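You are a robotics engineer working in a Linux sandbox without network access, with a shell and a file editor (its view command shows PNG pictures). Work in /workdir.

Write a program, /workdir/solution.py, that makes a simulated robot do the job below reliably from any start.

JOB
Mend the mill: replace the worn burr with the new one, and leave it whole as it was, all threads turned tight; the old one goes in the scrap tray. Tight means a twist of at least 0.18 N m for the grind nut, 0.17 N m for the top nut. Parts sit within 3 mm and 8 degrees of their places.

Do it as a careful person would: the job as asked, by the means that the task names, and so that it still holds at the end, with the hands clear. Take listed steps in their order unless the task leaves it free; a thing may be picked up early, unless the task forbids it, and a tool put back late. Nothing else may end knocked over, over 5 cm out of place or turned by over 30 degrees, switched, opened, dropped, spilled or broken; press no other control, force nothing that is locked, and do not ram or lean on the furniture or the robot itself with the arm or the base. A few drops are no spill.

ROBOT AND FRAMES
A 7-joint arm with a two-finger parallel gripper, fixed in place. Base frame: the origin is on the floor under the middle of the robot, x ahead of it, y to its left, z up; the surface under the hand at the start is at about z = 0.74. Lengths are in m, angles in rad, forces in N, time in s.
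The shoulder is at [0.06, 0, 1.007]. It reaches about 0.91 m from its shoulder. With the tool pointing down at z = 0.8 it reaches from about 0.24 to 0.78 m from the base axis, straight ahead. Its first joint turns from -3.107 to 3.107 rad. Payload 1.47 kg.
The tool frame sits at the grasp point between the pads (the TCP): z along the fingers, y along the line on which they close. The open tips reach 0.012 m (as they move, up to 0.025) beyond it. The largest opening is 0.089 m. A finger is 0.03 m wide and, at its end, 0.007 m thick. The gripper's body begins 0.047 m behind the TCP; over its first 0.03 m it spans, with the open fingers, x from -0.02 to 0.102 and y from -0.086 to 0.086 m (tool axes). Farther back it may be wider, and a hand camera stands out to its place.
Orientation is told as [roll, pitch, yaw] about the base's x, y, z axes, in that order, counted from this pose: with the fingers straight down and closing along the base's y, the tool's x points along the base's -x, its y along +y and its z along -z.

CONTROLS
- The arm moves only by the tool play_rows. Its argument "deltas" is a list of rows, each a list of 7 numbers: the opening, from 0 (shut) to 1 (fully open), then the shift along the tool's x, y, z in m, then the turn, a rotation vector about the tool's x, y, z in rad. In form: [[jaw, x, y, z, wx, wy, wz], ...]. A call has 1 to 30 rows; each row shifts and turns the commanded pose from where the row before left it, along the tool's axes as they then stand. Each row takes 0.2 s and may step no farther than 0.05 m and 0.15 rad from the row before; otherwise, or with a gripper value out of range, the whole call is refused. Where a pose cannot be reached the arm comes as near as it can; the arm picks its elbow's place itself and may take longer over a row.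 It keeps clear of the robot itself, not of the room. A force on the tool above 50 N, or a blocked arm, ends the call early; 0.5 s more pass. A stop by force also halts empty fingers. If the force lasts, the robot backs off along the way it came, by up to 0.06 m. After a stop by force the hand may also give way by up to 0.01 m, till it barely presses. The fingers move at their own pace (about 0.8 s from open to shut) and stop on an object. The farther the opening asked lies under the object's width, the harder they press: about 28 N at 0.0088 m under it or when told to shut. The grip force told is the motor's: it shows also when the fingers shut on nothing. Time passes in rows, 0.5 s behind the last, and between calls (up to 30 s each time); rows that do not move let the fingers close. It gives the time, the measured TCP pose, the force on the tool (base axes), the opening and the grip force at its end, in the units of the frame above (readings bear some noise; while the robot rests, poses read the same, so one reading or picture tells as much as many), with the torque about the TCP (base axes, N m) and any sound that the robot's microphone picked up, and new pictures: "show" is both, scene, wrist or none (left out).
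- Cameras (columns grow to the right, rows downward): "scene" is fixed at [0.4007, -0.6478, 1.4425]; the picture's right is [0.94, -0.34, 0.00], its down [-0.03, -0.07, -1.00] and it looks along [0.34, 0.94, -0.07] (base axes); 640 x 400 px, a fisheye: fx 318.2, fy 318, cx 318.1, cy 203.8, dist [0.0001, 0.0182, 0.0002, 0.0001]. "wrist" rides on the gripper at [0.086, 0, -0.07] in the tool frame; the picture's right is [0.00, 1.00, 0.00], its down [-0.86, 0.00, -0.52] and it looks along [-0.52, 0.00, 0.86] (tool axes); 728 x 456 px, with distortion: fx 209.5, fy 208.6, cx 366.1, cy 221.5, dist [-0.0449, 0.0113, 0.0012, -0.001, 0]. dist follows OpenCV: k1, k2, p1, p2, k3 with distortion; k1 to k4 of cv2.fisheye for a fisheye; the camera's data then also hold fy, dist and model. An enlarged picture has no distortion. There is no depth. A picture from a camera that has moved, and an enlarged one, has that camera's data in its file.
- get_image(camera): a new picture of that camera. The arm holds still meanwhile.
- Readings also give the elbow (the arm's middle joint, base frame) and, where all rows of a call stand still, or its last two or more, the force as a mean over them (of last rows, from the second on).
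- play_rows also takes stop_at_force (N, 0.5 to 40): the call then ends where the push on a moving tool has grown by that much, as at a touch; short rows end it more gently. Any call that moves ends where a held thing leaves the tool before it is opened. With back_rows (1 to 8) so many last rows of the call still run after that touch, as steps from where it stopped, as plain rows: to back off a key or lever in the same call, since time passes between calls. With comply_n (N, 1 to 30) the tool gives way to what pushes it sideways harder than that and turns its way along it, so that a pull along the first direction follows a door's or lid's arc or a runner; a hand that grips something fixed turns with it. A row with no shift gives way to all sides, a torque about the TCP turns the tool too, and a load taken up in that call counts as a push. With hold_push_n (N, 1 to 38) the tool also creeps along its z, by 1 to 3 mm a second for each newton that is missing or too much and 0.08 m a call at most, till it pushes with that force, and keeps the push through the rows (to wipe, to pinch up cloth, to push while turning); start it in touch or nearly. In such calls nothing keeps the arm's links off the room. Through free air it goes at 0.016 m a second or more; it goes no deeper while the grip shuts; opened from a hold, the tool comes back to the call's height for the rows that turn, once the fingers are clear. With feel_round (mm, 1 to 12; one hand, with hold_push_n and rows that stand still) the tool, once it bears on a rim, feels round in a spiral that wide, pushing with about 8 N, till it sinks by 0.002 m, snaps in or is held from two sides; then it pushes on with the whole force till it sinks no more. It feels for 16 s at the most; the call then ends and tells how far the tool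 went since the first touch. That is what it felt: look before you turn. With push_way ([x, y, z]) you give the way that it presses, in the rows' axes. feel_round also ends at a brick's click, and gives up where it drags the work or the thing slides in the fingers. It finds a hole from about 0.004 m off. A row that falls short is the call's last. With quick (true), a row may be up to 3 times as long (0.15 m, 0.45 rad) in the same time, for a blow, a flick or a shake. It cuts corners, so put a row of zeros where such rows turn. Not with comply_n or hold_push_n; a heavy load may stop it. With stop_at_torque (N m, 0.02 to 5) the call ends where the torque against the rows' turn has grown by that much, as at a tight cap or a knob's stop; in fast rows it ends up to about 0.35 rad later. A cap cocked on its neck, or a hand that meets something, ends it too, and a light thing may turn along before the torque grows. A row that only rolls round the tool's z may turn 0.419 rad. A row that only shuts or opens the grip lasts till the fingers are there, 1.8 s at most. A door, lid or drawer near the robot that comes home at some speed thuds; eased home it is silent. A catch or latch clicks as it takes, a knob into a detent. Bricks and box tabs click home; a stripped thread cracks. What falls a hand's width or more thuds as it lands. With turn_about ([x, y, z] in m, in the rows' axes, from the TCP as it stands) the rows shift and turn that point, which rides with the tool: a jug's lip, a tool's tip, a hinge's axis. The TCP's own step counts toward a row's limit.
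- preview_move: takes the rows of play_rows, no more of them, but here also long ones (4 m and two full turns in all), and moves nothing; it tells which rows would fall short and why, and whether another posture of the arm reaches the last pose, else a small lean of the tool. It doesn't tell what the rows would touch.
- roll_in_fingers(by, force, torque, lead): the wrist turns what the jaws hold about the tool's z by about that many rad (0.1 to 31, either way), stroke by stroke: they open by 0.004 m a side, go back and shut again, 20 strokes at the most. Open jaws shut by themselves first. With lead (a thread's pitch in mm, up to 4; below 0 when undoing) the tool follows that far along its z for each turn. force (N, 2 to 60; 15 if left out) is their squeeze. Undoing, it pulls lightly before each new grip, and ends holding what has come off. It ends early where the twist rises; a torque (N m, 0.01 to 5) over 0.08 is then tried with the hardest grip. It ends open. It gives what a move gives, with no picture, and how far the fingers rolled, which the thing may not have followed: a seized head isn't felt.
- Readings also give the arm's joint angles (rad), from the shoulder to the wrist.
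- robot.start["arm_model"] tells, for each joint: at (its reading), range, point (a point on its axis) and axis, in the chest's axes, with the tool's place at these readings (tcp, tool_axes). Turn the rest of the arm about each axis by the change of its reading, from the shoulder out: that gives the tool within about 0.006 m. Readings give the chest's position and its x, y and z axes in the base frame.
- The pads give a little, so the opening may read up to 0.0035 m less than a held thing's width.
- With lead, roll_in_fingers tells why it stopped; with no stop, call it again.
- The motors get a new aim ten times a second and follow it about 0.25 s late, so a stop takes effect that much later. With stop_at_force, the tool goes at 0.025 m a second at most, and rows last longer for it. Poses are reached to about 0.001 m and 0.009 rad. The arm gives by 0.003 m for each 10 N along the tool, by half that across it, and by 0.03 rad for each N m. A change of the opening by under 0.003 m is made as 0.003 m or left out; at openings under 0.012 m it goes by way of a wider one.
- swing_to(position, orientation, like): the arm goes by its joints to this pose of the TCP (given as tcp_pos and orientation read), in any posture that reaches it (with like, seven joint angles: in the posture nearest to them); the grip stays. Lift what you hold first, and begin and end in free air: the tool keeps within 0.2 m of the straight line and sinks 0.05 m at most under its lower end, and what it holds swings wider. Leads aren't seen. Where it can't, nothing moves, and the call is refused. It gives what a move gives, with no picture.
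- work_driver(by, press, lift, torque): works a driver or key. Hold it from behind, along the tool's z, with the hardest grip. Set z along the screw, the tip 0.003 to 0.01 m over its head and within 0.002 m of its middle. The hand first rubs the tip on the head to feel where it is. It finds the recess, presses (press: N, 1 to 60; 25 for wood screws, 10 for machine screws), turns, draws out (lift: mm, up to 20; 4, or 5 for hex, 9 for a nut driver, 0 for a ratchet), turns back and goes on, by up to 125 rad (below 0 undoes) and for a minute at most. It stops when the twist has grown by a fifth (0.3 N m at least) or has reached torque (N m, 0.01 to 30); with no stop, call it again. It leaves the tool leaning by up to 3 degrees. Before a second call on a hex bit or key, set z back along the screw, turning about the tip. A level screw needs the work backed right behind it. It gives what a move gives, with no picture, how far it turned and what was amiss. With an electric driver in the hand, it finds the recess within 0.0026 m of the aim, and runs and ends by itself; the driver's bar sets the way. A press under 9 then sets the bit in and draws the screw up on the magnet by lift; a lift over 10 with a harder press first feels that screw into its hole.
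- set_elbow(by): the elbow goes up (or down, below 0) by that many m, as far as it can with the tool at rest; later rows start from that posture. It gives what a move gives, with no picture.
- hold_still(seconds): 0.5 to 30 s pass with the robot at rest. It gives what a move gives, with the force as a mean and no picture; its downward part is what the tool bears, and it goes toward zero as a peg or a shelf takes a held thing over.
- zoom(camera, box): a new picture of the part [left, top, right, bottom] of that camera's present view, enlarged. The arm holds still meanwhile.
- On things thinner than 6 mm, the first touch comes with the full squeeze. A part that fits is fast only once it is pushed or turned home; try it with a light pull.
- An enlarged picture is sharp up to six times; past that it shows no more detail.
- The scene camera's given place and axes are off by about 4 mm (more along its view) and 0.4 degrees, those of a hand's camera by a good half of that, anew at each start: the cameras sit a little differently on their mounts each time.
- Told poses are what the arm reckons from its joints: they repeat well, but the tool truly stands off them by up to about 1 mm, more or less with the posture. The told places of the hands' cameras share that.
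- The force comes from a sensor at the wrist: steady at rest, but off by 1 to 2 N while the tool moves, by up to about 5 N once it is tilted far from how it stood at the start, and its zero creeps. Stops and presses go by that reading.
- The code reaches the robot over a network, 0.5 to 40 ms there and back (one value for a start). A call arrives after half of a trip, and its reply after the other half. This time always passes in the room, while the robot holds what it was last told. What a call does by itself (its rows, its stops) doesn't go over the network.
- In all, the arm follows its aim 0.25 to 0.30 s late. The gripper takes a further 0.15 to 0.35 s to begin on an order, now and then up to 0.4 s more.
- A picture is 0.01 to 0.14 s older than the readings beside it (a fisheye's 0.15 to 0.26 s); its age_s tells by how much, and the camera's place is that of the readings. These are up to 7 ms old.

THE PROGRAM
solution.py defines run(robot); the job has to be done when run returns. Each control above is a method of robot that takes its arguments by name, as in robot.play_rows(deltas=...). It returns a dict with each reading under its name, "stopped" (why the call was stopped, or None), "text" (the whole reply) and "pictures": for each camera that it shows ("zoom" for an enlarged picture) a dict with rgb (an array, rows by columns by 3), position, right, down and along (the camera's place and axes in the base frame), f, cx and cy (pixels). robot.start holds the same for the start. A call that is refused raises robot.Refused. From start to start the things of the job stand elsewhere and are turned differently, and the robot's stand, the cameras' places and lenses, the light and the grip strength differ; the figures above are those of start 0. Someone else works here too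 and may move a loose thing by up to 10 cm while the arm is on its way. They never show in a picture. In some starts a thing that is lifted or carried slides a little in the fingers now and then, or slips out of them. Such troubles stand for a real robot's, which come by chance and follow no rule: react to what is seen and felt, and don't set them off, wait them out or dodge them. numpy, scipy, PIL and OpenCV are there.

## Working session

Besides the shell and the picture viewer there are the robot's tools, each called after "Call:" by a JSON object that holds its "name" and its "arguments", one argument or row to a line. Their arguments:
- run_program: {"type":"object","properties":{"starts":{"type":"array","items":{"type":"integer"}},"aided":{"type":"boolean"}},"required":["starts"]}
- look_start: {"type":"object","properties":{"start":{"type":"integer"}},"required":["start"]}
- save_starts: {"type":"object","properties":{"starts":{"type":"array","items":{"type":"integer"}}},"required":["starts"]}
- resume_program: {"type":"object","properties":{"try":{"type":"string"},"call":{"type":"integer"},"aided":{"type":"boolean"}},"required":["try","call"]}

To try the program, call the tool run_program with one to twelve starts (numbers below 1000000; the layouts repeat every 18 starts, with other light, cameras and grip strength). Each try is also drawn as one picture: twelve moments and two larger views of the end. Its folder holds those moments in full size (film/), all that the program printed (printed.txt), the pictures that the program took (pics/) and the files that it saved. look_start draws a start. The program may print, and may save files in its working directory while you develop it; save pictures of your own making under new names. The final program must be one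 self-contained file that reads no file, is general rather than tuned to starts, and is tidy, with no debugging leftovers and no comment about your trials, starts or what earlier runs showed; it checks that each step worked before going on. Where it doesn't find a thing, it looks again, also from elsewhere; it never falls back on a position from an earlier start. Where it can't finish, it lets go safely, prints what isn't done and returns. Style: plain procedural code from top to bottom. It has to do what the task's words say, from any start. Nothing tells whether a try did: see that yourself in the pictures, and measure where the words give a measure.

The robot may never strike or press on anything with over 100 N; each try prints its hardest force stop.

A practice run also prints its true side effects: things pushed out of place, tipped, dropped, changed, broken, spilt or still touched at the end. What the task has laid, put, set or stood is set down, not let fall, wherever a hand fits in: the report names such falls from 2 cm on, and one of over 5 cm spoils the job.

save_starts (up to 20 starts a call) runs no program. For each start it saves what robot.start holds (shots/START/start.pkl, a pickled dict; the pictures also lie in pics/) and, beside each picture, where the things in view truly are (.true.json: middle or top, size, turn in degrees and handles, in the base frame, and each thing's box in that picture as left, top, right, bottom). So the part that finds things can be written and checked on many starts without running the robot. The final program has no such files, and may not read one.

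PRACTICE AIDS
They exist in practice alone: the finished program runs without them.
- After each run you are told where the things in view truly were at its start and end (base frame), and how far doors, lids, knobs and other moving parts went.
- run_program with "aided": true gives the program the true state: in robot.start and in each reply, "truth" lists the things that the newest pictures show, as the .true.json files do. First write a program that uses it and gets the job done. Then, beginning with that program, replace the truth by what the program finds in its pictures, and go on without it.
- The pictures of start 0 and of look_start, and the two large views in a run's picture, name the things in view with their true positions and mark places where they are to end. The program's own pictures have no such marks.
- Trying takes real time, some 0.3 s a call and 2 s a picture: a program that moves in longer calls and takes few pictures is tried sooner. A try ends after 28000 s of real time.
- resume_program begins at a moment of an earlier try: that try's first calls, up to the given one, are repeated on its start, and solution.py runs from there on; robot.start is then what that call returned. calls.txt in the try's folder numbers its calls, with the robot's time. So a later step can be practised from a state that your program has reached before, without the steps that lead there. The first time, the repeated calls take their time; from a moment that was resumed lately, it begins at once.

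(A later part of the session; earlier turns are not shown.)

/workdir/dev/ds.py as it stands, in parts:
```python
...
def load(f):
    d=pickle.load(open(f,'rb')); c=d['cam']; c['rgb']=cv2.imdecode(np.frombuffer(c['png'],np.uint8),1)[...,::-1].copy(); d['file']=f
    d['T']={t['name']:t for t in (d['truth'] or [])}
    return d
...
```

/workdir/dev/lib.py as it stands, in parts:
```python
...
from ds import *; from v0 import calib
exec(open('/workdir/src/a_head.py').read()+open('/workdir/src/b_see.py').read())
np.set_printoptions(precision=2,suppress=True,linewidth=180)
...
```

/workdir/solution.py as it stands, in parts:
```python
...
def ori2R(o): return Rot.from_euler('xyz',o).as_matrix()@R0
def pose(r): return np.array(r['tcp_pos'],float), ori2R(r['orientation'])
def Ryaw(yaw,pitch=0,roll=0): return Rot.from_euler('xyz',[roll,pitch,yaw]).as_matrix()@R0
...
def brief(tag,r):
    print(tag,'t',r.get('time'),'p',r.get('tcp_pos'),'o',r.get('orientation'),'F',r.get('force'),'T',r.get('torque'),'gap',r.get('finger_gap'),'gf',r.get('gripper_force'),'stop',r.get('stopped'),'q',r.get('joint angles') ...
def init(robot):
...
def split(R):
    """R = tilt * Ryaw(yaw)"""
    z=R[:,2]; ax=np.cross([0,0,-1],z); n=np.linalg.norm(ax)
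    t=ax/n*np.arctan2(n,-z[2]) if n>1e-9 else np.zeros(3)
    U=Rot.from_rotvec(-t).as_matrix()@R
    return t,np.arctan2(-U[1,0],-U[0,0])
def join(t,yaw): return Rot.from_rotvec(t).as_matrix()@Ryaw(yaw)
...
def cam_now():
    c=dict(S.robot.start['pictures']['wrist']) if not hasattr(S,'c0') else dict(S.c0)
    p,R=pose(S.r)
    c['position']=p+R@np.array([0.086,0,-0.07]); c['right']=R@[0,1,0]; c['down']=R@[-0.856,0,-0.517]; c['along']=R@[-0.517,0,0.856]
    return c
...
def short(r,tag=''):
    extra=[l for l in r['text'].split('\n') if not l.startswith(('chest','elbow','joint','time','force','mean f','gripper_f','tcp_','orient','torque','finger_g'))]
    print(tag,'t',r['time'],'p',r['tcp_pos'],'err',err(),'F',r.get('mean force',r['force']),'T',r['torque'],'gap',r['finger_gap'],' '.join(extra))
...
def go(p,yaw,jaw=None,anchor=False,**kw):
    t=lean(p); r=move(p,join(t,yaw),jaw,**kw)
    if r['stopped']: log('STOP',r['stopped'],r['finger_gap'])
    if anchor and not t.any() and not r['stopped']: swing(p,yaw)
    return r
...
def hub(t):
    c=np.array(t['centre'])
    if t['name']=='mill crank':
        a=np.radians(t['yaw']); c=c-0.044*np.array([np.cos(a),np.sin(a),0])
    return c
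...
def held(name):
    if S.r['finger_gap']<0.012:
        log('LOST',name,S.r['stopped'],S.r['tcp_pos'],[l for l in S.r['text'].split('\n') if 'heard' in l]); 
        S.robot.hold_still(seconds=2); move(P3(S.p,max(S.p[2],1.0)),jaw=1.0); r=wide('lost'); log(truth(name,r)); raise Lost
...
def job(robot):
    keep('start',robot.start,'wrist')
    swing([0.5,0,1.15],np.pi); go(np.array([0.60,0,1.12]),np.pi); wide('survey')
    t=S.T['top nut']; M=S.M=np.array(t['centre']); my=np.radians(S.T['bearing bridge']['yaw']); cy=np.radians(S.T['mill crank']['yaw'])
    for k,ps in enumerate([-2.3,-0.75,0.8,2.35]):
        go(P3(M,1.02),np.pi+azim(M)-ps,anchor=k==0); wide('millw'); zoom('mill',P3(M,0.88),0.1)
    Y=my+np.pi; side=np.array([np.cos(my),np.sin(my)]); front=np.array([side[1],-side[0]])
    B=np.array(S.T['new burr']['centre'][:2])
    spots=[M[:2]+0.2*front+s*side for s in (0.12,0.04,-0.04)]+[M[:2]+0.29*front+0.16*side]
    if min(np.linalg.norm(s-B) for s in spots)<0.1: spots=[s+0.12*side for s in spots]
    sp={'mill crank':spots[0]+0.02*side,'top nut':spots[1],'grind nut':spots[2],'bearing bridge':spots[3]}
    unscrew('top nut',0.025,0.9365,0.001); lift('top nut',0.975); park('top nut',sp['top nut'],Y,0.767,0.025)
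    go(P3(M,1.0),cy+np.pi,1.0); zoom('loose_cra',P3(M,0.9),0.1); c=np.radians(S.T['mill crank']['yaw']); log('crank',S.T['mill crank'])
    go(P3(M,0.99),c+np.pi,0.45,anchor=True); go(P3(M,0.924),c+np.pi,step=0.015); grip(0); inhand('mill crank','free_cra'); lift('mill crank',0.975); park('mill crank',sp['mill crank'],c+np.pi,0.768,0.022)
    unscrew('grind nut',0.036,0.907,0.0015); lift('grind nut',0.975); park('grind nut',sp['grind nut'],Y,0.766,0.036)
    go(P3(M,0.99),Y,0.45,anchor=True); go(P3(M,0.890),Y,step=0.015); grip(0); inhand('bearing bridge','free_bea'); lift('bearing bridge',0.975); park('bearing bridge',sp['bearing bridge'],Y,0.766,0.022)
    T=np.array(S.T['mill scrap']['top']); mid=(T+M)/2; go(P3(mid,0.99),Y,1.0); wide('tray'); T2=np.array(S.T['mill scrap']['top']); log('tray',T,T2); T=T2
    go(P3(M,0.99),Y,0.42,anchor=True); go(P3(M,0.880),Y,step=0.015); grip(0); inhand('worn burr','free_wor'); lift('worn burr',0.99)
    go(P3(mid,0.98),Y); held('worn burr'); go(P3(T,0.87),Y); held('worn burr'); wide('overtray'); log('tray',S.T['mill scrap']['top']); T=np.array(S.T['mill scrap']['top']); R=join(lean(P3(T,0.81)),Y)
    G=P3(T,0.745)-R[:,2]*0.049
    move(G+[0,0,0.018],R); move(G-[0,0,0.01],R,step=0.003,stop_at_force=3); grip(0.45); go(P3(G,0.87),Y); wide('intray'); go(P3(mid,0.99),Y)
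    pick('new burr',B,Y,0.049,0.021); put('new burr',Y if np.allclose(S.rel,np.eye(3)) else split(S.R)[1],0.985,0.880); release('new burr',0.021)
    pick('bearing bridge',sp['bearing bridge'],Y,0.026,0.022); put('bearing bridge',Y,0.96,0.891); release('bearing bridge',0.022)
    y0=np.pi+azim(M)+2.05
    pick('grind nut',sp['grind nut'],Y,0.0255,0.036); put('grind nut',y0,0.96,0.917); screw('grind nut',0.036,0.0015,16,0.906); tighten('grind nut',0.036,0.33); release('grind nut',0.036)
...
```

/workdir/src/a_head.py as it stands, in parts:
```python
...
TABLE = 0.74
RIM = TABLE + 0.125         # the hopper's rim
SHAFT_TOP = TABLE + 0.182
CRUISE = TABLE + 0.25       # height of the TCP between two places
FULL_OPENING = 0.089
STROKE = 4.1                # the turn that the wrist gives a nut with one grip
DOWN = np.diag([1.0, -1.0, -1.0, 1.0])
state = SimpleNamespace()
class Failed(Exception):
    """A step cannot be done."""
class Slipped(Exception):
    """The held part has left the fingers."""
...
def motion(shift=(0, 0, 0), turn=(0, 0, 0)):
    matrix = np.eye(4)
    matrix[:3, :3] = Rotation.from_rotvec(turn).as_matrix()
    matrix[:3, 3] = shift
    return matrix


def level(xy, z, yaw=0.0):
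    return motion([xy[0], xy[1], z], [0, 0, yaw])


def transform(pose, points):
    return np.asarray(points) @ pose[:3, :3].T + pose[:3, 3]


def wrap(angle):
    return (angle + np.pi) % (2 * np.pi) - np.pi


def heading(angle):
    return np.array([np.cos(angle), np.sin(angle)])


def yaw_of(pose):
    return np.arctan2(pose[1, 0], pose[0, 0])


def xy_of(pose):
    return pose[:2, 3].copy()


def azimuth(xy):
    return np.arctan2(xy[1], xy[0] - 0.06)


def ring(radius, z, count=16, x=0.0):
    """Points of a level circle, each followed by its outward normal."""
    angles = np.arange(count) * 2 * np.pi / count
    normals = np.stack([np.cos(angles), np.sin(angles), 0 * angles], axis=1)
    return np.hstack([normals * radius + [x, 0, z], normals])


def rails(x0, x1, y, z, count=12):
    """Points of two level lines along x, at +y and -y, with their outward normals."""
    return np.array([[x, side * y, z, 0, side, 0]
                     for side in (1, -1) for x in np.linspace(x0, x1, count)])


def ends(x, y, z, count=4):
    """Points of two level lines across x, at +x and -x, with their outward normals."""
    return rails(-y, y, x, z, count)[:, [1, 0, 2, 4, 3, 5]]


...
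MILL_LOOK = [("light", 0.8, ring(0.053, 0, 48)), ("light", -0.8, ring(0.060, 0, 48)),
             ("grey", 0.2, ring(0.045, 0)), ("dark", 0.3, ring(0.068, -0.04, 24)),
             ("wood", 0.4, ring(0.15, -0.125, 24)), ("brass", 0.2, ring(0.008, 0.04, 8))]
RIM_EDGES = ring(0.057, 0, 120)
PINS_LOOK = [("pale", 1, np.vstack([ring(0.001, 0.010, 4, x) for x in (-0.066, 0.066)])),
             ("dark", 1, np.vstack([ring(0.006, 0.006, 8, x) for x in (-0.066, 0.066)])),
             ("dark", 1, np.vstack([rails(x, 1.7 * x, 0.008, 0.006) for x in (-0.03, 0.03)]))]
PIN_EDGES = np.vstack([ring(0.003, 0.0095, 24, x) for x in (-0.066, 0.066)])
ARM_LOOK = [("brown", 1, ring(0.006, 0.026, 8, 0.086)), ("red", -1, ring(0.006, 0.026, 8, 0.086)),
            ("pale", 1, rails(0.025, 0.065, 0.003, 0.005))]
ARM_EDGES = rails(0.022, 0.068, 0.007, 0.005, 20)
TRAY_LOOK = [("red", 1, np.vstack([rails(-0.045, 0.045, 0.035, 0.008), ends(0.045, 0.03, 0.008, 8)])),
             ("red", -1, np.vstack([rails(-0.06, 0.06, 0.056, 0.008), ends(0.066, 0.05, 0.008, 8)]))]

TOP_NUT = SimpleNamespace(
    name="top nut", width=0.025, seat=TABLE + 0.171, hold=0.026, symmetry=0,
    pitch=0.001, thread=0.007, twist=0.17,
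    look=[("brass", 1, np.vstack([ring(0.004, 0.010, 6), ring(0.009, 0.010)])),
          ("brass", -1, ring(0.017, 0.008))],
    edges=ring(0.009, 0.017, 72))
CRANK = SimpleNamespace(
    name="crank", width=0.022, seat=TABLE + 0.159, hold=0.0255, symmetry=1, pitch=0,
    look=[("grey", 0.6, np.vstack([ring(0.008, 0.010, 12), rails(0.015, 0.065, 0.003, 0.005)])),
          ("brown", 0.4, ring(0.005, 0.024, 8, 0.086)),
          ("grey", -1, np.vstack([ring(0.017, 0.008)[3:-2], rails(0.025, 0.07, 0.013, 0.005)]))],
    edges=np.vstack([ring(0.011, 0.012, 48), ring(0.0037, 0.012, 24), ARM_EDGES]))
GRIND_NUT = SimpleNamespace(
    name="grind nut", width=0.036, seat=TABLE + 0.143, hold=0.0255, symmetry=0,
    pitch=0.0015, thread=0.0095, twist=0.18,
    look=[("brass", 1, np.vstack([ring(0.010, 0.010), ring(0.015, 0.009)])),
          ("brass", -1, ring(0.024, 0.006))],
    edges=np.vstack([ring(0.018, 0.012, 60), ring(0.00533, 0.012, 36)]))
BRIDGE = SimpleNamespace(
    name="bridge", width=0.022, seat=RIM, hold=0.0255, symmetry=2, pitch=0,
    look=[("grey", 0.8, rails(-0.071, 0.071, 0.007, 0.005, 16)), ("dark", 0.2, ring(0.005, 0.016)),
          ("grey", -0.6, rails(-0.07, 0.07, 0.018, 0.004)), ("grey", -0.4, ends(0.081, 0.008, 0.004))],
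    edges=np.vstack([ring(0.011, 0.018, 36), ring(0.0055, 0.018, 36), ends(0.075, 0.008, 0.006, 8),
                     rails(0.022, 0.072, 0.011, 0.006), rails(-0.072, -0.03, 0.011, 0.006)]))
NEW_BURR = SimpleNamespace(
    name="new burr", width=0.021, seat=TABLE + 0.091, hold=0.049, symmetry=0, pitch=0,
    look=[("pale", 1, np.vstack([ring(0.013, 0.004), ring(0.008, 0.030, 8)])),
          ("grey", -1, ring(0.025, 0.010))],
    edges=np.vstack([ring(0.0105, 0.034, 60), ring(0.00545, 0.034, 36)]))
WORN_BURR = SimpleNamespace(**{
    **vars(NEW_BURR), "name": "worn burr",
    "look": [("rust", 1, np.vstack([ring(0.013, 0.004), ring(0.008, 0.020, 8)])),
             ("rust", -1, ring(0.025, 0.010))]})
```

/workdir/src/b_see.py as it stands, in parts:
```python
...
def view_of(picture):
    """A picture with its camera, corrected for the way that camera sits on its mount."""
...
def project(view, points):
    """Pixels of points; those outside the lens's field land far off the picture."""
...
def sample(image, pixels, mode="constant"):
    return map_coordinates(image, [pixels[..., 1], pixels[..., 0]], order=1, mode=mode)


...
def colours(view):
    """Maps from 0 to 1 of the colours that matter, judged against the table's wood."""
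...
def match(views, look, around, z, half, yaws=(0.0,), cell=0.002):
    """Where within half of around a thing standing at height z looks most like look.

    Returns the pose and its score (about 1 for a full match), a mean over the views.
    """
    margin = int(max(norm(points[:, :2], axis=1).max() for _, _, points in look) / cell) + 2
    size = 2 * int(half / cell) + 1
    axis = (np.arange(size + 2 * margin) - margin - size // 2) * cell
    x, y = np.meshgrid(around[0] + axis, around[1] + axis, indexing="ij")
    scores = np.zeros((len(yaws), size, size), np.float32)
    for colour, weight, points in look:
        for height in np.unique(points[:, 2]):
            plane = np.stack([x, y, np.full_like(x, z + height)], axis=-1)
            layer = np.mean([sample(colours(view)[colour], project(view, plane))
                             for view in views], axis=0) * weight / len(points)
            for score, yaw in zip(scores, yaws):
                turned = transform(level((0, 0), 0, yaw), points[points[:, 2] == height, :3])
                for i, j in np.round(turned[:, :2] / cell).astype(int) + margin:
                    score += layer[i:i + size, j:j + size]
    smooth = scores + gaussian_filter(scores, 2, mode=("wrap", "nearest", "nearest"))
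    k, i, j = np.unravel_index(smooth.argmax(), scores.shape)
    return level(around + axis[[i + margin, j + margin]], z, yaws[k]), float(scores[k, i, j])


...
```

```bash
cd /workdir; python - <<'E'
import pickle
for i in range(18):
    s=pickle.load(open(f'shots/{i}/start.pkl','rb')); print(i,s['tcp_pos'],s['orientation'],s['chest position'],s['pictures']['wrist']['rgb'].shape,s['pictures']['wrist']['f'],s['finger_gap'])
E
cd src; python - <<'E'
s=open('a_head.py').read()
s=s.replace('''ends(0.075, 0.008, 0.006, 8),
                     rails(0.022, 0.072, 0.011, 0.006), rails(-0.072, -0.03, 0.011, 0.006)]))''','''ends(0.075, 0.008, 0.005, 8),
                     rails(0.022, 0.072, 0.011, 0.005), rails(-0.072, -0.03, 0.011, 0.005)]))''')
s=s.replace('''CRUISE = TABLE + 0.25       # height of the TCP between two places
''','''HOVER = TABLE + 0.29        # height of the empty hand between two places
CARRY = TABLE + 0.20        # height of a held part's underside between two places
SHOULDER = np.array([0.06, 0, 1.007])
REACH = 0.635               # of the wrist from the shoulder, with a margin
''')
s=s.replace("return np.arctan2(xy[1], xy[0] - 0.06)","return np.arctan2(xy[1] - SHOULDER[1], xy[0] - SHOULDER[0])")
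s=s.replace('''def transform(pose, points):''','''def raised(pose, by):
    return motion([0, 0, by]) @ pose


def turned(pose, turn, pivot):
    """The pose turned by a rotation vector about a point, both in the base frame."""
    return motion(pivot, turn) @ motion(-np.asarray(pivot)) @ pose


def transform(pose, points):''')
s=s.replace('''TRAY_LOOK = [("red", 1, np.vstack([rails(-0.045, 0.045, 0.035, 0.008), ends(0.045, 0.03, 0.008, 8)])),
             ("red", -1, np.vstack([rails(-0.06, 0.06, 0.056, 0.008), ends(0.066, 0.05, 0.008, 8)]))]
''','''
TRAY = SimpleNamespace(
    name="scrap tray", symmetry=2, edges=None,
    look=[("red", 1, np.vstack([rails(-0.045, 0.045, 0.037, 0.008), ends(0.047, 0.03, 0.008, 8)])),
          ("red", -1, np.vstack([rails(-0.06, 0.06, 0.054, 0.008), ends(0.064, 0.05, 0.008, 8)]))])''')
s=s.replace('''("brass", -1, ring(0.017, 0.008))],''','''("brass", -0.8, ring(0.017, 0.008)), ("grey", -0.4, ring(0.02, 0.004))],''')
s=s.replace('''("brass", -1, ring(0.024, 0.006))],''','''("brass", -0.8, ring(0.024, 0.006)), ("grey", -0.4, ring(0.026, 0.004))],''')
s=s.replace('''look=[("pale", 1, np.vstack([ring(0.013, 0.004), ring(0.008, 0.030, 8)])),
''','''look=[("grey", 0.7, ring(0.013, 0.004)), ("pale", 0.3, ring(0.008, 0.034, 8)),
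''')
s=s.rstrip('\n')+'''
PARTS = [TOP_NUT, CRANK, GRIND_NUT, BRIDGE, WORN_BURR, NEW_BURR]

'''
open('a_head.py','w').write(s)
s=open('b_see.py').read()
s=s.replace("turned = transform(level((0, 0), 0, yaw), points[points[:, 2] == height, :3])","shifts = transform(level((0, 0), 0, yaw), points[points[:, 2] == height, :3])").replace("np.round(turned[:, :2]","np.round(shifts[:, :2]")
s=s.rstrip('\n')+'''


def look():
    """A whole picture from the wrist; it is kept, as it shows where the table is bare."""
    view = view_of(state.robot.get_image(camera="wrist")["pictures"]["wrist"])
    state.views.append(view)
    return view


def zoom(pose, edges, margin):
    """An enlarged picture of edges that are expected at pose."""
    lens = SimpleNamespace(**{**vars(state.lens), "camera": measured() @ state.lens.camera})
    points = transform(pose, edges[:, :3])
    pixels = project(lens, points[:, None] + ring(margin, 0, 8)[:, :3]).reshape(-1, 2)
    size = np.array(lens.rgb.shape[1::-1])
    low, high = np.clip(pixels.min(axis=0), 0, size), np.clip(pixels.max(axis=0), 0, size)
    half = np.maximum((high - low) / 2, 38)
    middle = np.clip((low + high) / 2, half, size - half)
    box = [int(value) for value in (*(middle - half), *(middle + half))]
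    return view_of(state.robot.zoom(camera="wrist", box=box)["pictures"]["zoom"])


def bare(points, views):
    """For each point, whether some view sees the bare table through it."""
    return np.any([sample(colours(view)["wood"], project(view, points)) > 0.5
                   for view in views], axis=0)

'''
open('b_see.py','w').write(s)
E
cat > c_move.py <<'E'

# ---------------------------------------------------------------- moving
# The hand's yaw is the way its camera side faces. state.aim is the commanded pose.

def measured():
    pose = motion(state.reading["tcp_pos"])
    pose[:3, :3] = Rotation.from_euler("xyz", state.reading["orientation"]).as_matrix()
    return pose @ motion(turn=[0, np.pi, 0])


def lean_and_yaw(hand):
    """The hand's lean from straight down, as a rotation vector, and its yaw."""
    axis = np.cross([0, 0, -1], hand[:3, 2])
    lean = axis / max(norm(axis), 1e-9) * np.arctan2(norm(axis), -hand[2, 2])
    return lean, yaw_of(motion(turn=-lean) @ hand)


def stretch(hand):
    """How far the arm has to reach from its shoulder for this pose."""
    wrist = hand[:3, 3] - 0.247 * hand[:3, 2] - SHOULDER
    return np.hypot(wrist @ hand[:3, 2], norm(np.cross(wrist, hand[:3, 2])) - 0.076)


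def outward(xy, angle):
    """The rotation vector that swings the fingers away from the robot."""
    return angle * np.array([np.sin(azimuth(xy)), -np.cos(azimuth(xy)), 0])


def within_reach(hand, pivot):
    """The pose, leant outward about pivot as far as the arm needs to get there."""
    for angle in np.arange(0, 0.8, 0.02):
        leant = turned(hand, outward(pivot, angle), pivot)
        if stretch(leant) < REACH:
            break
    return leant


def play(poses, openings, **stops):
    """Go through the poses, one row each. Returns whether the call was cut short."""
    rows, aim = [], state.aim
    for pose, opening in zip(poses, np.broadcast_to(openings, len(poses))):
        step = inv(aim) @ pose
        # The robot takes rows to four decimals; what is left over goes into the next row.
        row = np.round([*step[:3, 3], *Rotation.from_matrix(step[:3, :3]).as_rotvec()], 4)
        aim = aim @ motion(row[:3], row[3:])
        rows.append([float(opening / FULL_OPENING), *row.tolist()])
        state.opening = opening
    state.reading = state.robot.play_rows(deltas=rows, **stops)
    stopped = bool(state.reading["stopped"])
    if stopped and "stop_at_force" in stops:
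        way = aim[:3, 3] - state.aim[:3, 3]
        share = (measured() - state.aim)[:3, 3] @ way / max(way @ way, 1e-12)
        aim = motion(share * way) @ state.aim
    elif stopped:
        aim = measured()
    if norm((aim - measured())[:3, 3]) > 0.006:
        aim, stopped = measured(), True
    state.aim = aim
    if state.held and state.opening == 0 and state.reading["finger_gap"] < 0.012:
        raise Slipped(f"the {state.held.name} has slipped out of the fingers")
    return stopped


def move(target, opening=None, step=0.04, **stops):
    """Go straight to target, turning the way the wrist allows. Returns whether it stopped short."""
    start = state.aim
    (lean0, yaw0), (lean1, yaw1) = lean_and_yaw(start), lean_and_yaw(target)
    wrist = state.reading["joint angles"][6] + wrap(azimuth(xy_of(target)) - azimuth(xy_of(start)))
    turn = wrap(yaw1 - yaw0)
    if abs(turn) > 0.3:
        turn = wrist - wrap(wrist - turn)
    shift = (target - start)[:3, 3]
    count = int(max(norm(shift) / step, np.hypot(turn, norm(lean1 - lean0)) / 0.14)) + 1
    poses = [motion(start[:3, 3] + share * shift, lean0 + share * (lean1 - lean0))
             @ motion(turn=[0, 0, yaw0 + share * turn]) @ DOWN
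             for share in np.arange(1, count + 1) / count]
    opening = state.opening if opening is None else opening
    return any(play(poses[k:k + 30], opening, **stops) for k in range(0, count, 30))


def travel(target, opening=None):
    """A move through free air, where nothing may stop the hand."""
    if move(target, opening):
        raise Failed("the arm was stopped on its way")


def swing(hand):
    """Take this pose with the elbow up and the wrist unwound. Returns whether that was allowed."""
    bearing = azimuth(xy_of(hand))
    angles = Rotation.from_matrix((hand @ motion(turn=[0, np.pi, 0]))[:3, :3]).as_euler("xyz")
    like = [bearing, 0, 0, 1.5, 0, 1.5, wrap(bearing - lean_and_yaw(hand)[1])]
    try:
        state.reading = state.robot.swing_to(
            position=hand[:3, 3].tolist(), orientation=angles.tolist(),
            like=[float(angle) for angle in like])
    except state.robot.Refused:
        return False
    state.aim = measured() if state.reading["stopped"] else hand
    return not state.reading["stopped"]


def fly(hand, opening=None):
    """Rise to the height of this pose, then go across to it."""
    rise = hand[2, 3] - state.aim[2, 3]
    if rise > 0.005:
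        above = raised(state.aim, rise)
        travel(within_reach(above, above[:3, 3]))
    travel(within_reach(hand, hand[:3, 3]), opening)


def hover(xy, yaw, opening=FULL_OPENING):
    """Bring the empty hand high over a place."""
    fly(level(xy, HOVER, yaw) @ DOWN, opening)
    swing(state.aim)


def rolls(start, angle, sink=0.0, step=0.41):
    """Poses that roll the hand about its own axis, clockwise as seen from above."""
    count = int(abs(angle) / step - 1e-6) + 1
    return [start @ motion([0, 0, sink * k / count], [0, 0, angle * k / count])
            for k in range(1, count + 1)]


def let_go(part):
    """Open the fingers a little and draw them back from the part."""
    state.held = None
    play([state.aim], part.width + 0.014)
    move(state.aim @ motion([0, 0, -0.045]), step=0.02)

E
cat > d_job.py <<'E'

# ---------------------------------------------------------------- finding the mill

def fit_rim(view, start, reach=0.004):
    return fit(view, RIM_EDGES, start, [0.005, 0.005, 0.005, 1e-4, 1e-4, 1e-6], reach, True)


def find_mill():
    """Look over the table, further and further to the sides, till the hopper shows."""
    ahead = azimuth(xy_of(state.aim))
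    for side in (0, 0.7, -0.7, 1.4, -1.4, 2.1, -2.1):
        way = heading(ahead + side)
        spot = SHOULDER[:2] + 0.45 * way
        lookout = level(spot, TABLE + 0.43, ahead + side) @ DOWN
        if not swing(turned(lookout, outward(spot, 0.35), lookout[:3, 3])):
            continue
        guess, score = match([look()], MILL_LOOK, spot + 0.1 * way, RIM, 0.5, cell=0.003)
        if score > 0.8:
            rim, support = fit_rim(zoom(guess, RIM_EDGES, 0.02), guess, 0.006)
            if support > 0.45:
                state.mill = level(xy_of(rim), RIM)
                return
    raise Failed("the mill was not found")


def study_mill():
    """See the mill from four sides.

    The hopper's rim must come out at one place from all of them, which tells how the
    camera sits on its mount. Returns the crank's angle on the mill.
    """
    views, sightings = [], []
    for wrist in (2.3, 0.77, -0.77, -2.3):
        hover(xy_of(state.mill), azimuth(xy_of(state.mill)) - wrist)
        guess, _ = match([look()], MILL_LOOK, xy_of(state.mill), RIM, 0.13)
        views.append(zoom(guess, RIM_EDGES, 0.04))
        rim, support = fit_rim(views[-1], guess)
        if support < 0.5:
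            raise Failed("the mill's hopper is not clearly seen")
        sightings.append((views[-1].camera, transform(inv(views[-1].camera), rim[:3, 3])))
        state.mill = level(xy_of(rim), RIM)

    def misfit(values):
        mount = motion(values[2:5] * 0.003, values[5:] * 0.004)
        rim = [*(xy_of(state.mill) + values[:2] * 0.001), RIM]
        return np.concatenate([(transform(camera @ mount, seen) - rim) / 0.0003
                               for camera, seen in sightings] + [values[2:]])

    solution = least_squares(misfit, np.zeros(8))
    if abs(solution.fun[:12]).max() > 5:
        return study_mill_again()
    state.mount = motion(solution.x[2:5] * 0.003, solution.x[5:] * 0.004)
    for view in views + state.views:
        view.camera = view.camera @ state.mount
    state.mill = level(xy_of(state.mill) + solution.x[:2] * 0.001, RIM)
    measure_mill_yaw(views, np.arange(0, np.pi, 0.01))
    return crank_angle(views)


def measure_mill_yaw(views, yaws):
    """Update the mill's yaw from the two pins that carry the bridge."""
    rough, score = match(views, PINS_LOOK, xy_of(state.mill), RIM, 0, yaws, 0.0007)
    if score < 1.3:
        return
    slack = [0.002, 0.002, 0.002, 1e-4, 1e-4, 0.03]
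    fits = [fit(view, np.vstack([RIM_EDGES, PIN_EDGES]), rough, slack, 0.002, True)[0]
            for view in views]
    state.mill = state.mill @ motion(turn=[0, 0, np.median(
        [yaw_of(inv(state.mill) @ pose) for pose in fits])])


def measure_mill(with_yaw=False):
    """Update where the mill stands. Returns how far that is from where it was thought to be."""
    before = xy_of(state.mill)
    view = zoom(state.mill, RIM_EDGES, 0.02)
    rim, support = fit_rim(view, state.mill)
    if support < 0.3:
        guess, _ = match([look()], MILL_LOOK, before, RIM, 0.13)
        view = zoom(guess, RIM_EDGES, 0.02)
        rim, support = fit_rim(view, guess)
    if support < 0.3:
        return np.inf
    state.mill = level(xy_of(rim), RIM, yaw_of(state.mill))
    if with_yaw:
        measure_mill_yaw([view], yaw_of(state.mill) + np.arange(-0.7, 0.7, 0.01))
    return norm(xy_of(rim) - before)


def crank_angle(views):
    """The angle from the mill's x axis to the arm of the crank on its shaft."""
    rough, score = match(views, ARM_LOOK, xy_of(state.mill), CRANK.seat, 0,
                         np.arange(0, 2 * np.pi, 0.02), 0.001)
    slack = [1e-4, 1e-4, 0.001, 1e-4, 0.01, 0.1]
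    pose, support = max((fit(view, ARM_EDGES, rough, slack, 0.004) for view in views),
                        key=lambda found: found[1])
    if score < 1.0 or support < 0.4:
        raise Failed("the crank is not seen on the mill")
    return yaw_of(inv(state.mill) @ pose)


# ---------------------------------------------------------------- finding loose things

def yaws_of(thing):
    return np.arange(0, 2 * np.pi / thing.symmetry, 0.07) if thing.symmetry else [0.0]


def sight(part, expected, starts, slack):
    """The exact pose of a part that is near expected, or None.

    starts are shifts from expected, in its own axes, from which the fit is tried.
    """
    view = zoom(expected, part.edges, 0.014)
    slack = [*slack, 0.1 if part.symmetry else 1e-6]
    pose, support = max((fit(view, part.edges, expected @ motion(start), slack) for start in starts),
                        key=lambda found: found[1])
    return pose if support > 0.45 else None


def sight_lying(part, expected):
    starts = [[x, y, 0] for x in (0, -0.003, 0.003) for y in (0, -0.003, 0.003)]
    return sight(part, expected, starts, [0.005, 0.005, 0.001, 0.005, 0.01])


def sight_on_shaft(part, expected):
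    starts = [[0, 0, z] for z in (0, -0.003, 0.003)]
    return sight(part, expected, starts, [0.001, 0.001, 0.004, 0.01, 0.03])


def search(thing):
    """Find a thing on the table: first where it is thought to be, then round about."""
    last = xy_of(thing.pose)
    lookouts = [(last, 0), (last, 1.6), (last, -1.6)] + [
        (last + distance * heading(angle), 0)
        for distance in (0.2, 0.4) for angle in np.arange(6) * np.pi / 3]
    for spot, twist in lookouts:
        if not 0.25 < norm(spot - SHOULDER[:2]) < 0.85:
            continue
        if state.held:
            carry(spot, azimuth(spot) + twist)
        else:
            hover(spot, azimuth(spot) + twist)
        pose, score = match([look()], thing.look, spot, TABLE, 0.17, yaws_of(thing))
        if score > 0.6 and thing.edges is not None:
            pose = sight_lying(thing, pose)
        if score > 0.6 and pose is not None:
            if thing.symmetry == 2 and abs(yaw_of(inv(thing.pose) @ pose)) > np.pi / 2:
                pose = pose @ motion(turn=[0, 0, np.pi])
            thing.pose = pose
            return
    raise Failed(f"the {thing.name} was not found")


def free_spot(part):
    """A bare place within easy reach, near the mill but well clear of everything."""
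    axis = np.arange(-0.6, 0.6, 0.01)
    spots = np.stack(np.meshgrid(axis, axis), axis=-1) + xy_of(state.mill)
    free = bare(np.dstack([spots, np.full(spots.shape[:2], TABLE)]), state.views)
    room = cv2.distanceTransform(free.astype(np.uint8), cv2.DIST_L2, 5) * 0.01
    for other in PARTS + [TRAY]:
        if other is not part:
            for point in transform(other.pose, other.look[0][2][:, :3]):
                room = np.minimum(room, norm(spots - point[:2], axis=-1))
    from_mill = norm(spots - xy_of(state.mill), axis=-1)
    from_robot = norm(spots - SHOULDER[:2], axis=-1)
    merit = np.minimum(room, 0.13) - 0.1 * from_mill
    merit[(from_mill < 0.24) | (from_robot < 0.3) | (from_robot > 0.6)] = -1
    best = np.unravel_index(merit.argmax(), merit.shape)
    if room[best] < 0.06:
        raise Failed(f"there is no room on the table for the {part.name}")
    return spots[best]


# ---------------------------------------------------------------- gripping and carrying

def grip_of(part, pitch=0.0):
    """The part's pose in the hand for a grip from above, pitched about the closing line."""
    return motion([0, 0, 0.02], [0, pitch, 0]) @ motion(
        [0, 0, part.hold - 0.02 + 0.012 * abs(np.sin(pitch))]) @ DOWN


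def measure_grip(part):
    """Update how the part sits in the fingers, where it may have slid."""
    starts = [[0, 0, z] for z in (0, -0.004, 0.004, -0.008)] + [[-0.005, 0, 0], [0.005, 0, 0]]
    pose = sight(part, measured() @ state.grip, starts, [0.004, 0.001, 0.004, 0.005, 0.02])
    if pose is not None:
        state.grip = inv(measured()) @ pose
        part.pose = pose
    return pose is not None


def close_on(part, grip):
    """Shut the fingers. Returns whether they hold the part."""
    play([state.aim], 0)
    state.grip = grip
    if abs(state.reading["finger_gap"] - part.width) < 0.003 and measure_grip(part):
        state.held = part
        return True
    let_go(part)
    return False


def carry(xy, yaw):
    """Bring the held part upright over a place, clear above the mill."""
    fly(level(xy, CARRY, yaw) @ inv(state.grip))


def hand_points(margin):
    """Points on the hand's body, in the tool frame, moved outward by margin."""
    x0, x1, y = -0.04 - margin, 0.102 + margin, 0.086 + margin
    outline = [[x, side * y] for x in np.linspace(x0 + 0.02, x1, 7) for side in (1, -1)]
    outline += [[x, side] for x in (x0, x1) for side in np.linspace(-0.7 * y, 0.7 * y, 7)]
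    return np.array([[*point, z] for point in outline for z in (margin / 2 - 0.047, -0.08)])


def choose_grip(part):
    """The turn about the part's axis and the grip that leave the hand the most room."""
    turns = (0, np.pi) if part.symmetry else np.arange(24) * np.pi / 12
    body = np.vstack([hand_points(margin) for margin in (-0.03, -0.015, 0, 0.015)])
    fingers = np.array([[x, side * (part.width / 2 + y), 0.02]
                        for x in (-0.012, 0, 0.012) for y in (0.012, 0.02) for side in (1, -1)])
    choices = []
    for turn in turns:
        for pitch in np.arange(-0.6, 0.61, 0.05):
            hand = level(xy_of(part.pose), part.pose[2, 3], yaw_of(part.pose) + turn)
            hand = hand @ inv(grip_of(part, pitch))
            if stretch(hand) < REACH:
                choices.append((turn, pitch, hand))
    if not choices:
        raise Failed(f"the {part.name} is out of reach")
    least = min(abs(pitch) for _, pitch, _ in choices)
    choices = [choice for choice in choices if abs(choice[1]) < 1.5 * least + 0.01]
    hands = np.array([hand for _, _, hand in choices])
    cost = (1 - bare(np.array([transform(hand, body) for hand in hands]), state.views).mean(axis=1)
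            - 0.5 * bare(np.array([transform(hand, fingers) for hand in hands]),
                         state.views[-1:]).mean(axis=1))
    cost += [0.01 * abs(wrap(azimuth(xy_of(hand)) - yaw_of(hand))) for hand in hands]
    if part.symmetry == 1:
        cost += [0.05 * (turn != 0) for turn, _, _ in choices]
    turn, pitch, _ = choices[cost.argmin()]
    return turn, pitch


def pick_up(part):
    """Take a part from the table, looking at it till the fingers are round it."""
    for _ in range(6):
        search(part)
        turn, pitch = choose_grip(part)
        grip = grip_of(part, pitch)
        part.pose = part.pose @ motion(turn=[0, 0, 0 if part.symmetry == 1 else turn])
        turn = turn if part.symmetry == 1 else 0
        grip = grip @ motion(turn=[0, 0, turn])

        def grasp():
            return level(xy_of(part.pose), TABLE, yaw_of(part.pose)) @ inv(grip)

        hover(xy_of(grasp()), lean_and_yaw(grasp())[1], part.width + 0.02)
        above = raised(grasp(), 0.045)
        if move(within_reach(raised(above, 0.08), above[:3, 3])) or move(above):
            continue
        seen = sight_lying(part, part.pose)
        if seen is None:
            continue
        part.pose = seen
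        move(raised(grasp(), 0.04))
        blocked = move(grasp(), step=0.005, stop_at_force=5)
        if state.aim[2, 3] > grasp()[2, 3] + 0.003 or sight_lying(part, part.pose) is None:
            move(above, step=0.02)
            continue
        if not close_on(part, grip):
            continue
        move(raised(state.aim, 0.04), step=0.012)
        if abs(pitch) < 0.01:
            return
        park(part)
    raise Failed(f"the {part.name} could not be picked up")


def set_down(part, xy, z, yaw):
    """Lower the held part till it touches, and let go."""
    measure_grip(part)
    hand = within_reach(level(xy, z, yaw) @ inv(state.grip), [*xy, z])
    move(within_reach(raised(hand, 0.1), hand[:3, 3] + [0, 0, 0.1]))
    move(raised(hand, 0.03))
    return hand


def touch_down(part, hand):
    move(raised(hand, -0.015), step=0.004, stop_at_force=3)
    part.pose = measured() @ state.grip
    let_go(part)


def park(part):
    """Set the held part down on a free spot of the table."""
    spot = free_spot(part)
    yaw = yaw_of(state.aim @ state.grip) if part.symmetry else azimuth(spot)
    carry(spot, yaw)
    touch_down(part, set_down(part, spot, TABLE, yaw))


# ---------------------------------------------------------------- work on the shaft

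def on_axis(z, yaw):
    return level(xy_of(state.mill), z, yaw)


def wrist_yaw(wrist):
    """The hand's yaw over the mill with the wrist joint at this angle."""
    return azimuth(xy_of(state.mill)) - wrist


def grip_on_shaft(part, yaw):
    """Come down round a part on the shaft and grip it."""
    for _ in range(4):
        hover(xy_of(state.mill), yaw, part.width + 0.014)
        if measure_mill(with_yaw=True) > 0.003:
            continue
        seen = sight_on_shaft(part, on_axis(part.pose[2, 3], yaw))
        hand = on_axis(part.pose[2, 3], yaw) @ inv(grip_of(part))
        travel(raised(hand, max(SHAFT_TOP + 0.04 - hand[2, 3], 0.03)))
        if measure_mill() > 0.003:
            continue
        hand = on_axis(part.pose[2, 3], yaw) @ inv(grip_of(part))
        move(raised(hand, state.aim[2, 3] - hand[2, 3]))
        move(hand, step=0.005, stop_at_force=5)
        if state.aim[2, 3] < hand[2, 3] + 0.002 and close_on(part, grip_of(part)):
            return
    raise Failed(f"the {part.name} could not be gripped on the shaft")


def regrip(nut, wrist):
    """Open, turn the wrist back to this angle and grip the nut anew. Returns the idle torque."""
    turn = wrist - wrap(azimuth(xy_of(state.mill)) - yaw_of(state.aim))
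    height = np.clip(nut.pose[2, 3], nut.seat, nut.seat + nut.thread + 0.002)
    play([state.aim], nut.width + 0.011)
    move(on_axis(height, yaw_of(state.aim)) @ inv(grip_of(nut)))
    idle = state.reading["torque"][2]
    poses = rolls(state.aim, turn)
    play(poses + poses[-1:], [state.opening] * len(poses) + [0])
    state.grip = grip_of(nut)
    return idle


def comes_free():
    """Pull lightly; if the held nut does not follow, go back."""
    start, before = state.aim, state.reading
    play([raised(start, 0.0025)] * 4, 0)
    rise = state.reading["tcp_pos"][2] - before["tcp_pos"][2]
    if rise > 0.0017 and state.reading["force"][2] - state.idle_force > -2:
        return True
    play([start], 0)
    return False


def lift_off(part):
    """Draw the held part up over the shaft's tip. Returns whether it came."""
    for _ in range(3):
        rise = SHAFT_TOP + 0.012 - (state.aim @ state.grip)[2, 3]
        if not move(raised(state.aim, rise), step=0.005, stop_at_force=5):
            return True
    return False


def unscrew(nut):
    lead = STROKE / (2 * np.pi) * nut.pitch
    state.idle_force = state.reading["force"][2]
    for _ in range(20):
        play(rolls(state.aim, -STROKE, -lead), 0)
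        measure_grip(nut)
        if nut.pose[2, 3] > nut.seat + nut.thread - 0.003 and comes_free():
            return
        regrip(nut, STROKE / 2)
    let_go(nut)
    raise Failed(f"the {nut.name} does not come off its thread")


def easy_yaw(yaw):
    """Of yaw and its opposite, the one that winds the wrist less over the mill."""
    return min((yaw, yaw + np.pi), key=lambda way: abs(wrap(wrist_yaw(0) - way)))


def take_off(part):
    """Take the uppermost part off the shaft."""
    if part.pitch:
        yaw = wrist_yaw(STROKE / 2)
    elif part is CRANK:
        hover(xy_of(state.mill), yaw_of(part.pose))
        yaw = yaw_of(state.mill) + crank_angle([zoom(state.mill, RIM_EDGES, 0.05)])
    else:
        yaw = easy_yaw(yaw_of(state.mill))
    grip_on_shaft(part, yaw)
    if part.pitch:
        unscrew(part)
    if not lift_off(part):
        let_go(part)
        raise Failed(f"the {part.name} is stuck on the shaft")


def put_on(part, yaw):
    """Lower the held part over the shaft, down to its seat or to the start of its thread."""
    landing = part.seat + (part.thread if part.pitch else 0)
    for _ in range(5):
        carry(xy_of(state.mill), yaw)
        if measure_mill() > 0.003 or not measure_grip(part):
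            continue
        move(on_axis(SHAFT_TOP + 0.004, yaw) @ inv(state.grip))
        for _ in range(4):
            before = state.aim[2, 3]
            move(on_axis(landing - 0.005, yaw) @ inv(state.grip),
                 step=0.003 if part.pitch else 0.005, stop_at_force=4)
            part.pose = measured() @ state.grip
            if abs(part.pose[2, 3] - landing) < 0.002:
                return
            if before - state.aim[2, 3] < 0.001:
                break
        lift_off(part)
    raise Failed(f"the {part.name} does not go onto the shaft")


def tighten(nut):
    """Turn on in small steps till the twist is well over what is asked."""
    idle = regrip(nut, -1.6)
    twists = []
    while len(twists) < 30 and max(twists, default=0) < nut.twist + 0.1:
        play(rolls(state.aim, 0.1), 0)
        twists.append(state.reading["torque"][2] - idle)
    return max(twists) > nut.twist + 0.04


def screw_on(nut):
    """Run the held nut down its thread and tighten it."""
    lead = STROKE / (2 * np.pi) * nut.pitch
    # The first stroke presses lightly and turns about the shaft, however the nut is held.
    start = raised(state.aim, -0.0015)
    play([raised(turned(start, [0, 0, -STROKE * k / 29], state.mill[:3, 3]), -lead * k / 29)
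          for k in range(30)], 0, stop_at_torque=0.15)
    for _ in range(22):
        measure_grip(nut)
        left = nut.pose[2, 3] - nut.seat
        regrip(nut, -STROKE / 2)
        press = 0.001 if left > nut.thread - 0.001 else 0
        poses = rolls(state.aim, STROKE, lead + press, 0.41 if left > 0.002 else 0.2)
        if play(poses, 0, stop_at_torque=0.12) and tighten(nut):
            return
    let_go(nut)
    raise Failed(f"the {nut.name} does not get tight")


def check_seat(part):
    seen = sight_on_shaft(part, on_axis(part.seat, yaw_of(measured() @ state.grip)))
    if seen is None or abs(seen[2, 3] - part.seat) > 0.002:
        print(f"CHECK {part.name}")


def refit(part, angle=0.0):
    """Fetch a part and fit it to the mill."""
    pick_up(part)
    if part.pitch:
        put_on(part, wrist_yaw(-STROKE / 2))
        screw_on(part)
    else:
        yaw = yaw_of(state.mill) + angle
        put_on(part, yaw if part is CRANK else easy_yaw(yaw))
    let_go(part)
    check_seat(part)


def scrap(burr):
    search(TRAY)
    xy = xy_of(TRAY.pose)
    carry(xy, azimuth(xy))
    touch_down(burr, set_down(burr, xy, TABLE + 0.004, azimuth(xy)))
    hover(xy, azimuth(xy))
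    look()


def run(robot):
    state.robot, state.reading = robot, robot.start
    state.aim, state.opening, state.held = measured(), FULL_OPENING, None
    state.mount, state.views = np.eye(4), []
    state.lens = view_of(robot.start["pictures"]["wrist"])
    state.lens.camera = inv(measured()) @ state.lens.camera
    find_mill()
    angle = study_mill()
    for part in PARTS:
        part.pose = on_axis(part.seat, yaw_of(state.mill) + angle * (part is CRANK))
    for thing in (TRAY, NEW_BURR):
        thing.pose, _ = match(state.views, thing.look, xy_of(state.mill), TABLE, 0.45,
                              yaws_of(thing)[::4], 0.003)
    search(NEW_BURR)
    for part in (TOP_NUT, CRANK, GRIND_NUT, BRIDGE):
        take_off(part)
        park(part)
    take_off(WORN_BURR)
    scrap(WORN_BURR)
    for part in (NEW_BURR, BRIDGE, GRIND_NUT):
        refit(part)
    refit(CRANK, angle)
    refit(TOP_NUT)
    hover(xy_of(state.mill), yaw_of(state.mill) + angle)
    print("crank error", np.degrees(crank_angle([zoom(state.mill, RIM_EDGES, 0.05)]) - angle))
E
cat > z_dev.py <<'E'


# ======== development harness (not part of the final program)
import pickle, time, functools
_D=SimpleNamespace(n=0,depth=0,T={},calls=0,tag='')
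def _f(x):
    if isinstance(x,SimpleNamespace): return getattr(x,'name','view')
    if isinstance(x,np.ndarray) and x.shape==(4,4):
        up=x if x[2,2]>0 else x@DOWN
        return f'<{x[0,3]:.4f},{x[1,3]:.4f},{x[2,3]:.4f} y{np.degrees(yaw_of(up)):.1f} t{np.degrees(np.arccos(min(1,up[2,2]))):.1f}>'
    if isinstance(x,np.ndarray): return str(np.round(x,4).tolist()) if x.size<5 else '..'
    if isinstance(x,tuple): return '('+','.join(_f(y) for y in x)+')'
    if isinstance(x,list): return '..'
    if isinstance(x,(float,np.floating)): return f'{x:.4g}'
    return str(x)
def _log(*a):
    with open('log.txt','a') as f: print(f"{state.reading['time']:6.1f} c{_D.calls:<4d}"+' '*_D.depth,*a,file=f)
def _truth(name):
    t=_D.T.get({'crank':'mill crank','bridge':'bearing bridge','scrap tray':'mill scrap','mill':'hand coffee mill'}.get(name,name))
    if not t: return ''
    c=np.array(t.get('centre',t.get('top')))
    if name=='crank': c[:2]-=0.044*heading(np.radians(t['yaw']))
    return f" truth {np.round(c[:2],4).tolist()} z{t.get('foot_top_z',[0])[0]} y{t['yaw']} t{t.get('tilt')} (v{t['n']})"
def _wrap(name,quiet):
    fn=globals()[name]
    @functools.wraps(fn)
    def g(*a,**k):
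        args=','.join(_f(x) for x in a)
        if not quiet: _log('>',name,args); _D.tag=name+'_'+(getattr(a[0],'name','').replace(' ','') if a else '')
        _D.depth+=1; _D.sup=[]
        try: r=fn(*a,**k)
        except Exception as e:
            _D.depth-=1; _log('!',name,repr(e)); raise
        _D.depth-=1
        if quiet:
            extra=''
            if name=='sight': extra=f' sup {max(_D.sup):.2f} v{_D.n}'+_truth(a[0].name); args=a[0].name
            if name=='measure_mill': extra=f' {_f(state.mill)} sup {np.round(_D.sup,2)} v{_D.n}'+_truth('mill')
            if name=='measure_mill_yaw': extra=' '+_f(state.mill)
            if name=='measure_grip': extra=' grip '+_f(inv(grip_of(a[0]))@state.grip if False else state.grip)
            if name=='match': args=a[1][0][0]+f' v{_D.n}'
            if name=='crank_angle': extra=f' deg {np.degrees(r+yaw_of(state.mill)):.1f} sup {np.round(_D.sup,2)} v{_D.n}'+_truth('crank')
            if name=='comes_free': extra=f" F {state.reading['force']}"
            _log('=',name,args,'->',_f(r)+extra)
        return r
    globals()[name]=g
_fit=fit
def fit(*a,**k):
    r=_fit(*a,**k); _D.sup.append(r[1]); return r
class _Robot:
    def __init__(s,r): s.r=r; s.start=r.start; s.Refused=r.Refused
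    def __getattr__(s,name):
        def call(**k):
            try: r=getattr(s.r,name)(**k)
            except s.r.Refused as e: _log('REFUSED',name,str(e)[:200]); raise
            _D.calls+=1
            for key,c in (r.get('pictures') or {}).items():
                _D.n+=1; c=dict(c); c['png']=cv2.imencode('.png',c.pop('rgb')[...,::-1])[1].tobytes()
                for t in r.get('truth') or []: _D.T[t['name']]={**t,'n':_D.n}
                pickle.dump(dict(tag=_D.tag,cam=c,truth=r.get('truth'),p=state.reading['tcp_pos'],o=state.reading['orientation'],gap=state.reading['finger_gap'],mount=state.mount,mill=getattr(state,'mill',None)),open(f'v{_D.n:03d}_{_D.tag}.pkl','wb'))
            if 'tcp_pos' in r:
                heard=[l for l in r['text'].split('\n') if 'heard' in l or 'reach' in l]
                opts={a:b for a,b in k.items() if a.startswith('stop')}
                with open('moves.txt','a') as f: print(f"{r['time']:6.1f} c{_D.calls} {_D.tag} {name} n{len(k.get('deltas',[]))} {opts} p{r['tcp_pos']} o{r['orientation']} F{r['force']} T{r['torque']} gap{r['finger_gap']} q{r['joint angles']} {(r['stopped'] or '')[:60]} {heard}",file=f)
                if heard or (r['stopped'] and not opts): _log('NOTE',r['stopped'],heard,r['tcp_pos'])
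            return r
        return call
for _n in _LOUD.split(): _wrap(_n,False)
for _n in _QUIET.split(): _wrap(_n,True)
_run=run
def run(robot):
    state.reading=robot.start
    try: _run(_Robot(robot))
    except Exception as e:
        import traceback; _log(traceback.format_exc()); print('EXC',repr(e))
        try:
            state.robot.hold_still(seconds=2); state.held=None
            move(raised(state.aim,max(0,HOVER-state.aim[2,3])),FULL_OPENING); _D.tag='end'; look()
        except Exception as e: pass
    _log('END',*[n+_truth(n) for n in ('mill','crank','top nut','grind nut','bridge','new burr','worn burr','scrap tray')])
E
cat > build.sh <<'E'
#!/bin/bash
cd /workdir/src
cat a_head.py b_see.py c_move.py d_job.py > ../solution.py
if [ "$1" != final ]; then cat names.py z_dev.py >> ../solution.py; fi
python -m py_compile ../solution.py && echo built $(wc -l < ../solution.py)
E
cat > names.py <<'E'
_LOUD='find_mill study_mill search pick_up park take_off grip_on_shaft unscrew put_on screw_on tighten refit scrap'
_QUIET='match sight measure_mill measure_mill_yaw crank_angle free_spot choose_grip measure_grip comes_free lift_off close_on'
E
chmod +x build.sh; ./build.sh
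```

```text
0 [0.445, -0.129, 1.1874] [-0.002, 0.0, 0.002] [0.0002, 0.0001, 1.0072] (456, 728, 3) 209.5 0.0887
1 [0.3231, -0.2238, 1.1404] [0.0, 0.0, 0.002] [0.0, 0.0, 1.0071] (456, 728, 3) 209.5 0.0889
2 [0.3381, 0.3384, 1.1758] [0.004, 0.002, 0.002] [0.0001, 0.0, 1.0071] (456, 728, 3) 209.5 0.0889
3 [0.3909, 0.0262, 1.1642] [0.0, 0.0, 0.0] [-0.0002, 0.0, 1.0072] (456, 728, 3) 209.5 0.0887
4 [0.3846, 0.0737, 1.1537] [-0.001, -0.002, 0.002] [0.0001, -0.0, 1.0069] (456, 728, 3) 209.5 0.0888
5 [0.2654, -0.2675, 1.1497] [0.002, 0.001, 0.0] [-0.0001, -0.0, 1.0068] (456, 728, 3) 209.5 0.0888
6 [0.3643, 0.1034, 1.1558] [0.0, -0.002, 0.0] [0.0, -0.0, 1.0072] (456, 728, 3) 209.5 0.0889
7 [0.3584, -0.291, 1.128] [0.0, 0.002, -0.002] [0.0, 0.0001, 1.0069] (456, 728, 3) 209.5 0.0887
8 [0.4516, 0.2528, 1.1939] [0.0, 0.0, 0.0] [-0.0001, -0.0001, 1.007] (456, 728, 3) 209.5 0.0889
9 [0.3007, 0.1114, 1.1904] [0.0, 0.0, 0.0] [0.0001, -0.0003, 1.0069] (456, 728, 3) 209.5 0.0887
10 [0.3868, -0.0611, 1.1222] [0.0, 0.0, 0.0] [-0.0001, 0.0, 1.0071] (456, 728, 3) 209.5 0.0887
11 [0.2911, 0.2327, 1.2108] [-0.001, 0.002, -0.002] [0.0001, 0.0001, 1.007] (456, 728, 3) 209.5 0.0888
12 [0.3888, 0.3289, 1.1676] [0.0, 0.002, 0.0] [0.0, -0.0001, 1.0071] (456, 728, 3) 209.5 0.0887
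13 [0.3908, 0.2477, 1.2051] [0.0, 0.0, 0.0] [-0.0001, 0.0001, 1.0072] (456, 728, 3) 209.5 0.0888
14 [0.3754, 0.1115, 1.1147] [0.0, 0.0, 0.0] [0.0, -0.0, 1.007] (456, 728, 3) 209.5 0.0889
15 [0.3911, 0.0054, 1.1342] [-0.002, -0.002, 0.0] [-0.0002, 0.0, 1.0071] (456, 728, 3) 209.5 0.0888
16 [0.2991, 0.1156, 1.2042] [0.0, 0.0, 0.0] [0.0001, 0.0001, 1.0069] (456, 728, 3) 209.5 0.0888
17 [0.3754, -0.1567, 1.1163] [0.002, 0.0, 0.0] [0.0001, -0.0002, 1.0069] (456, 728, 3) 209.5 0.0888
built 1034
```

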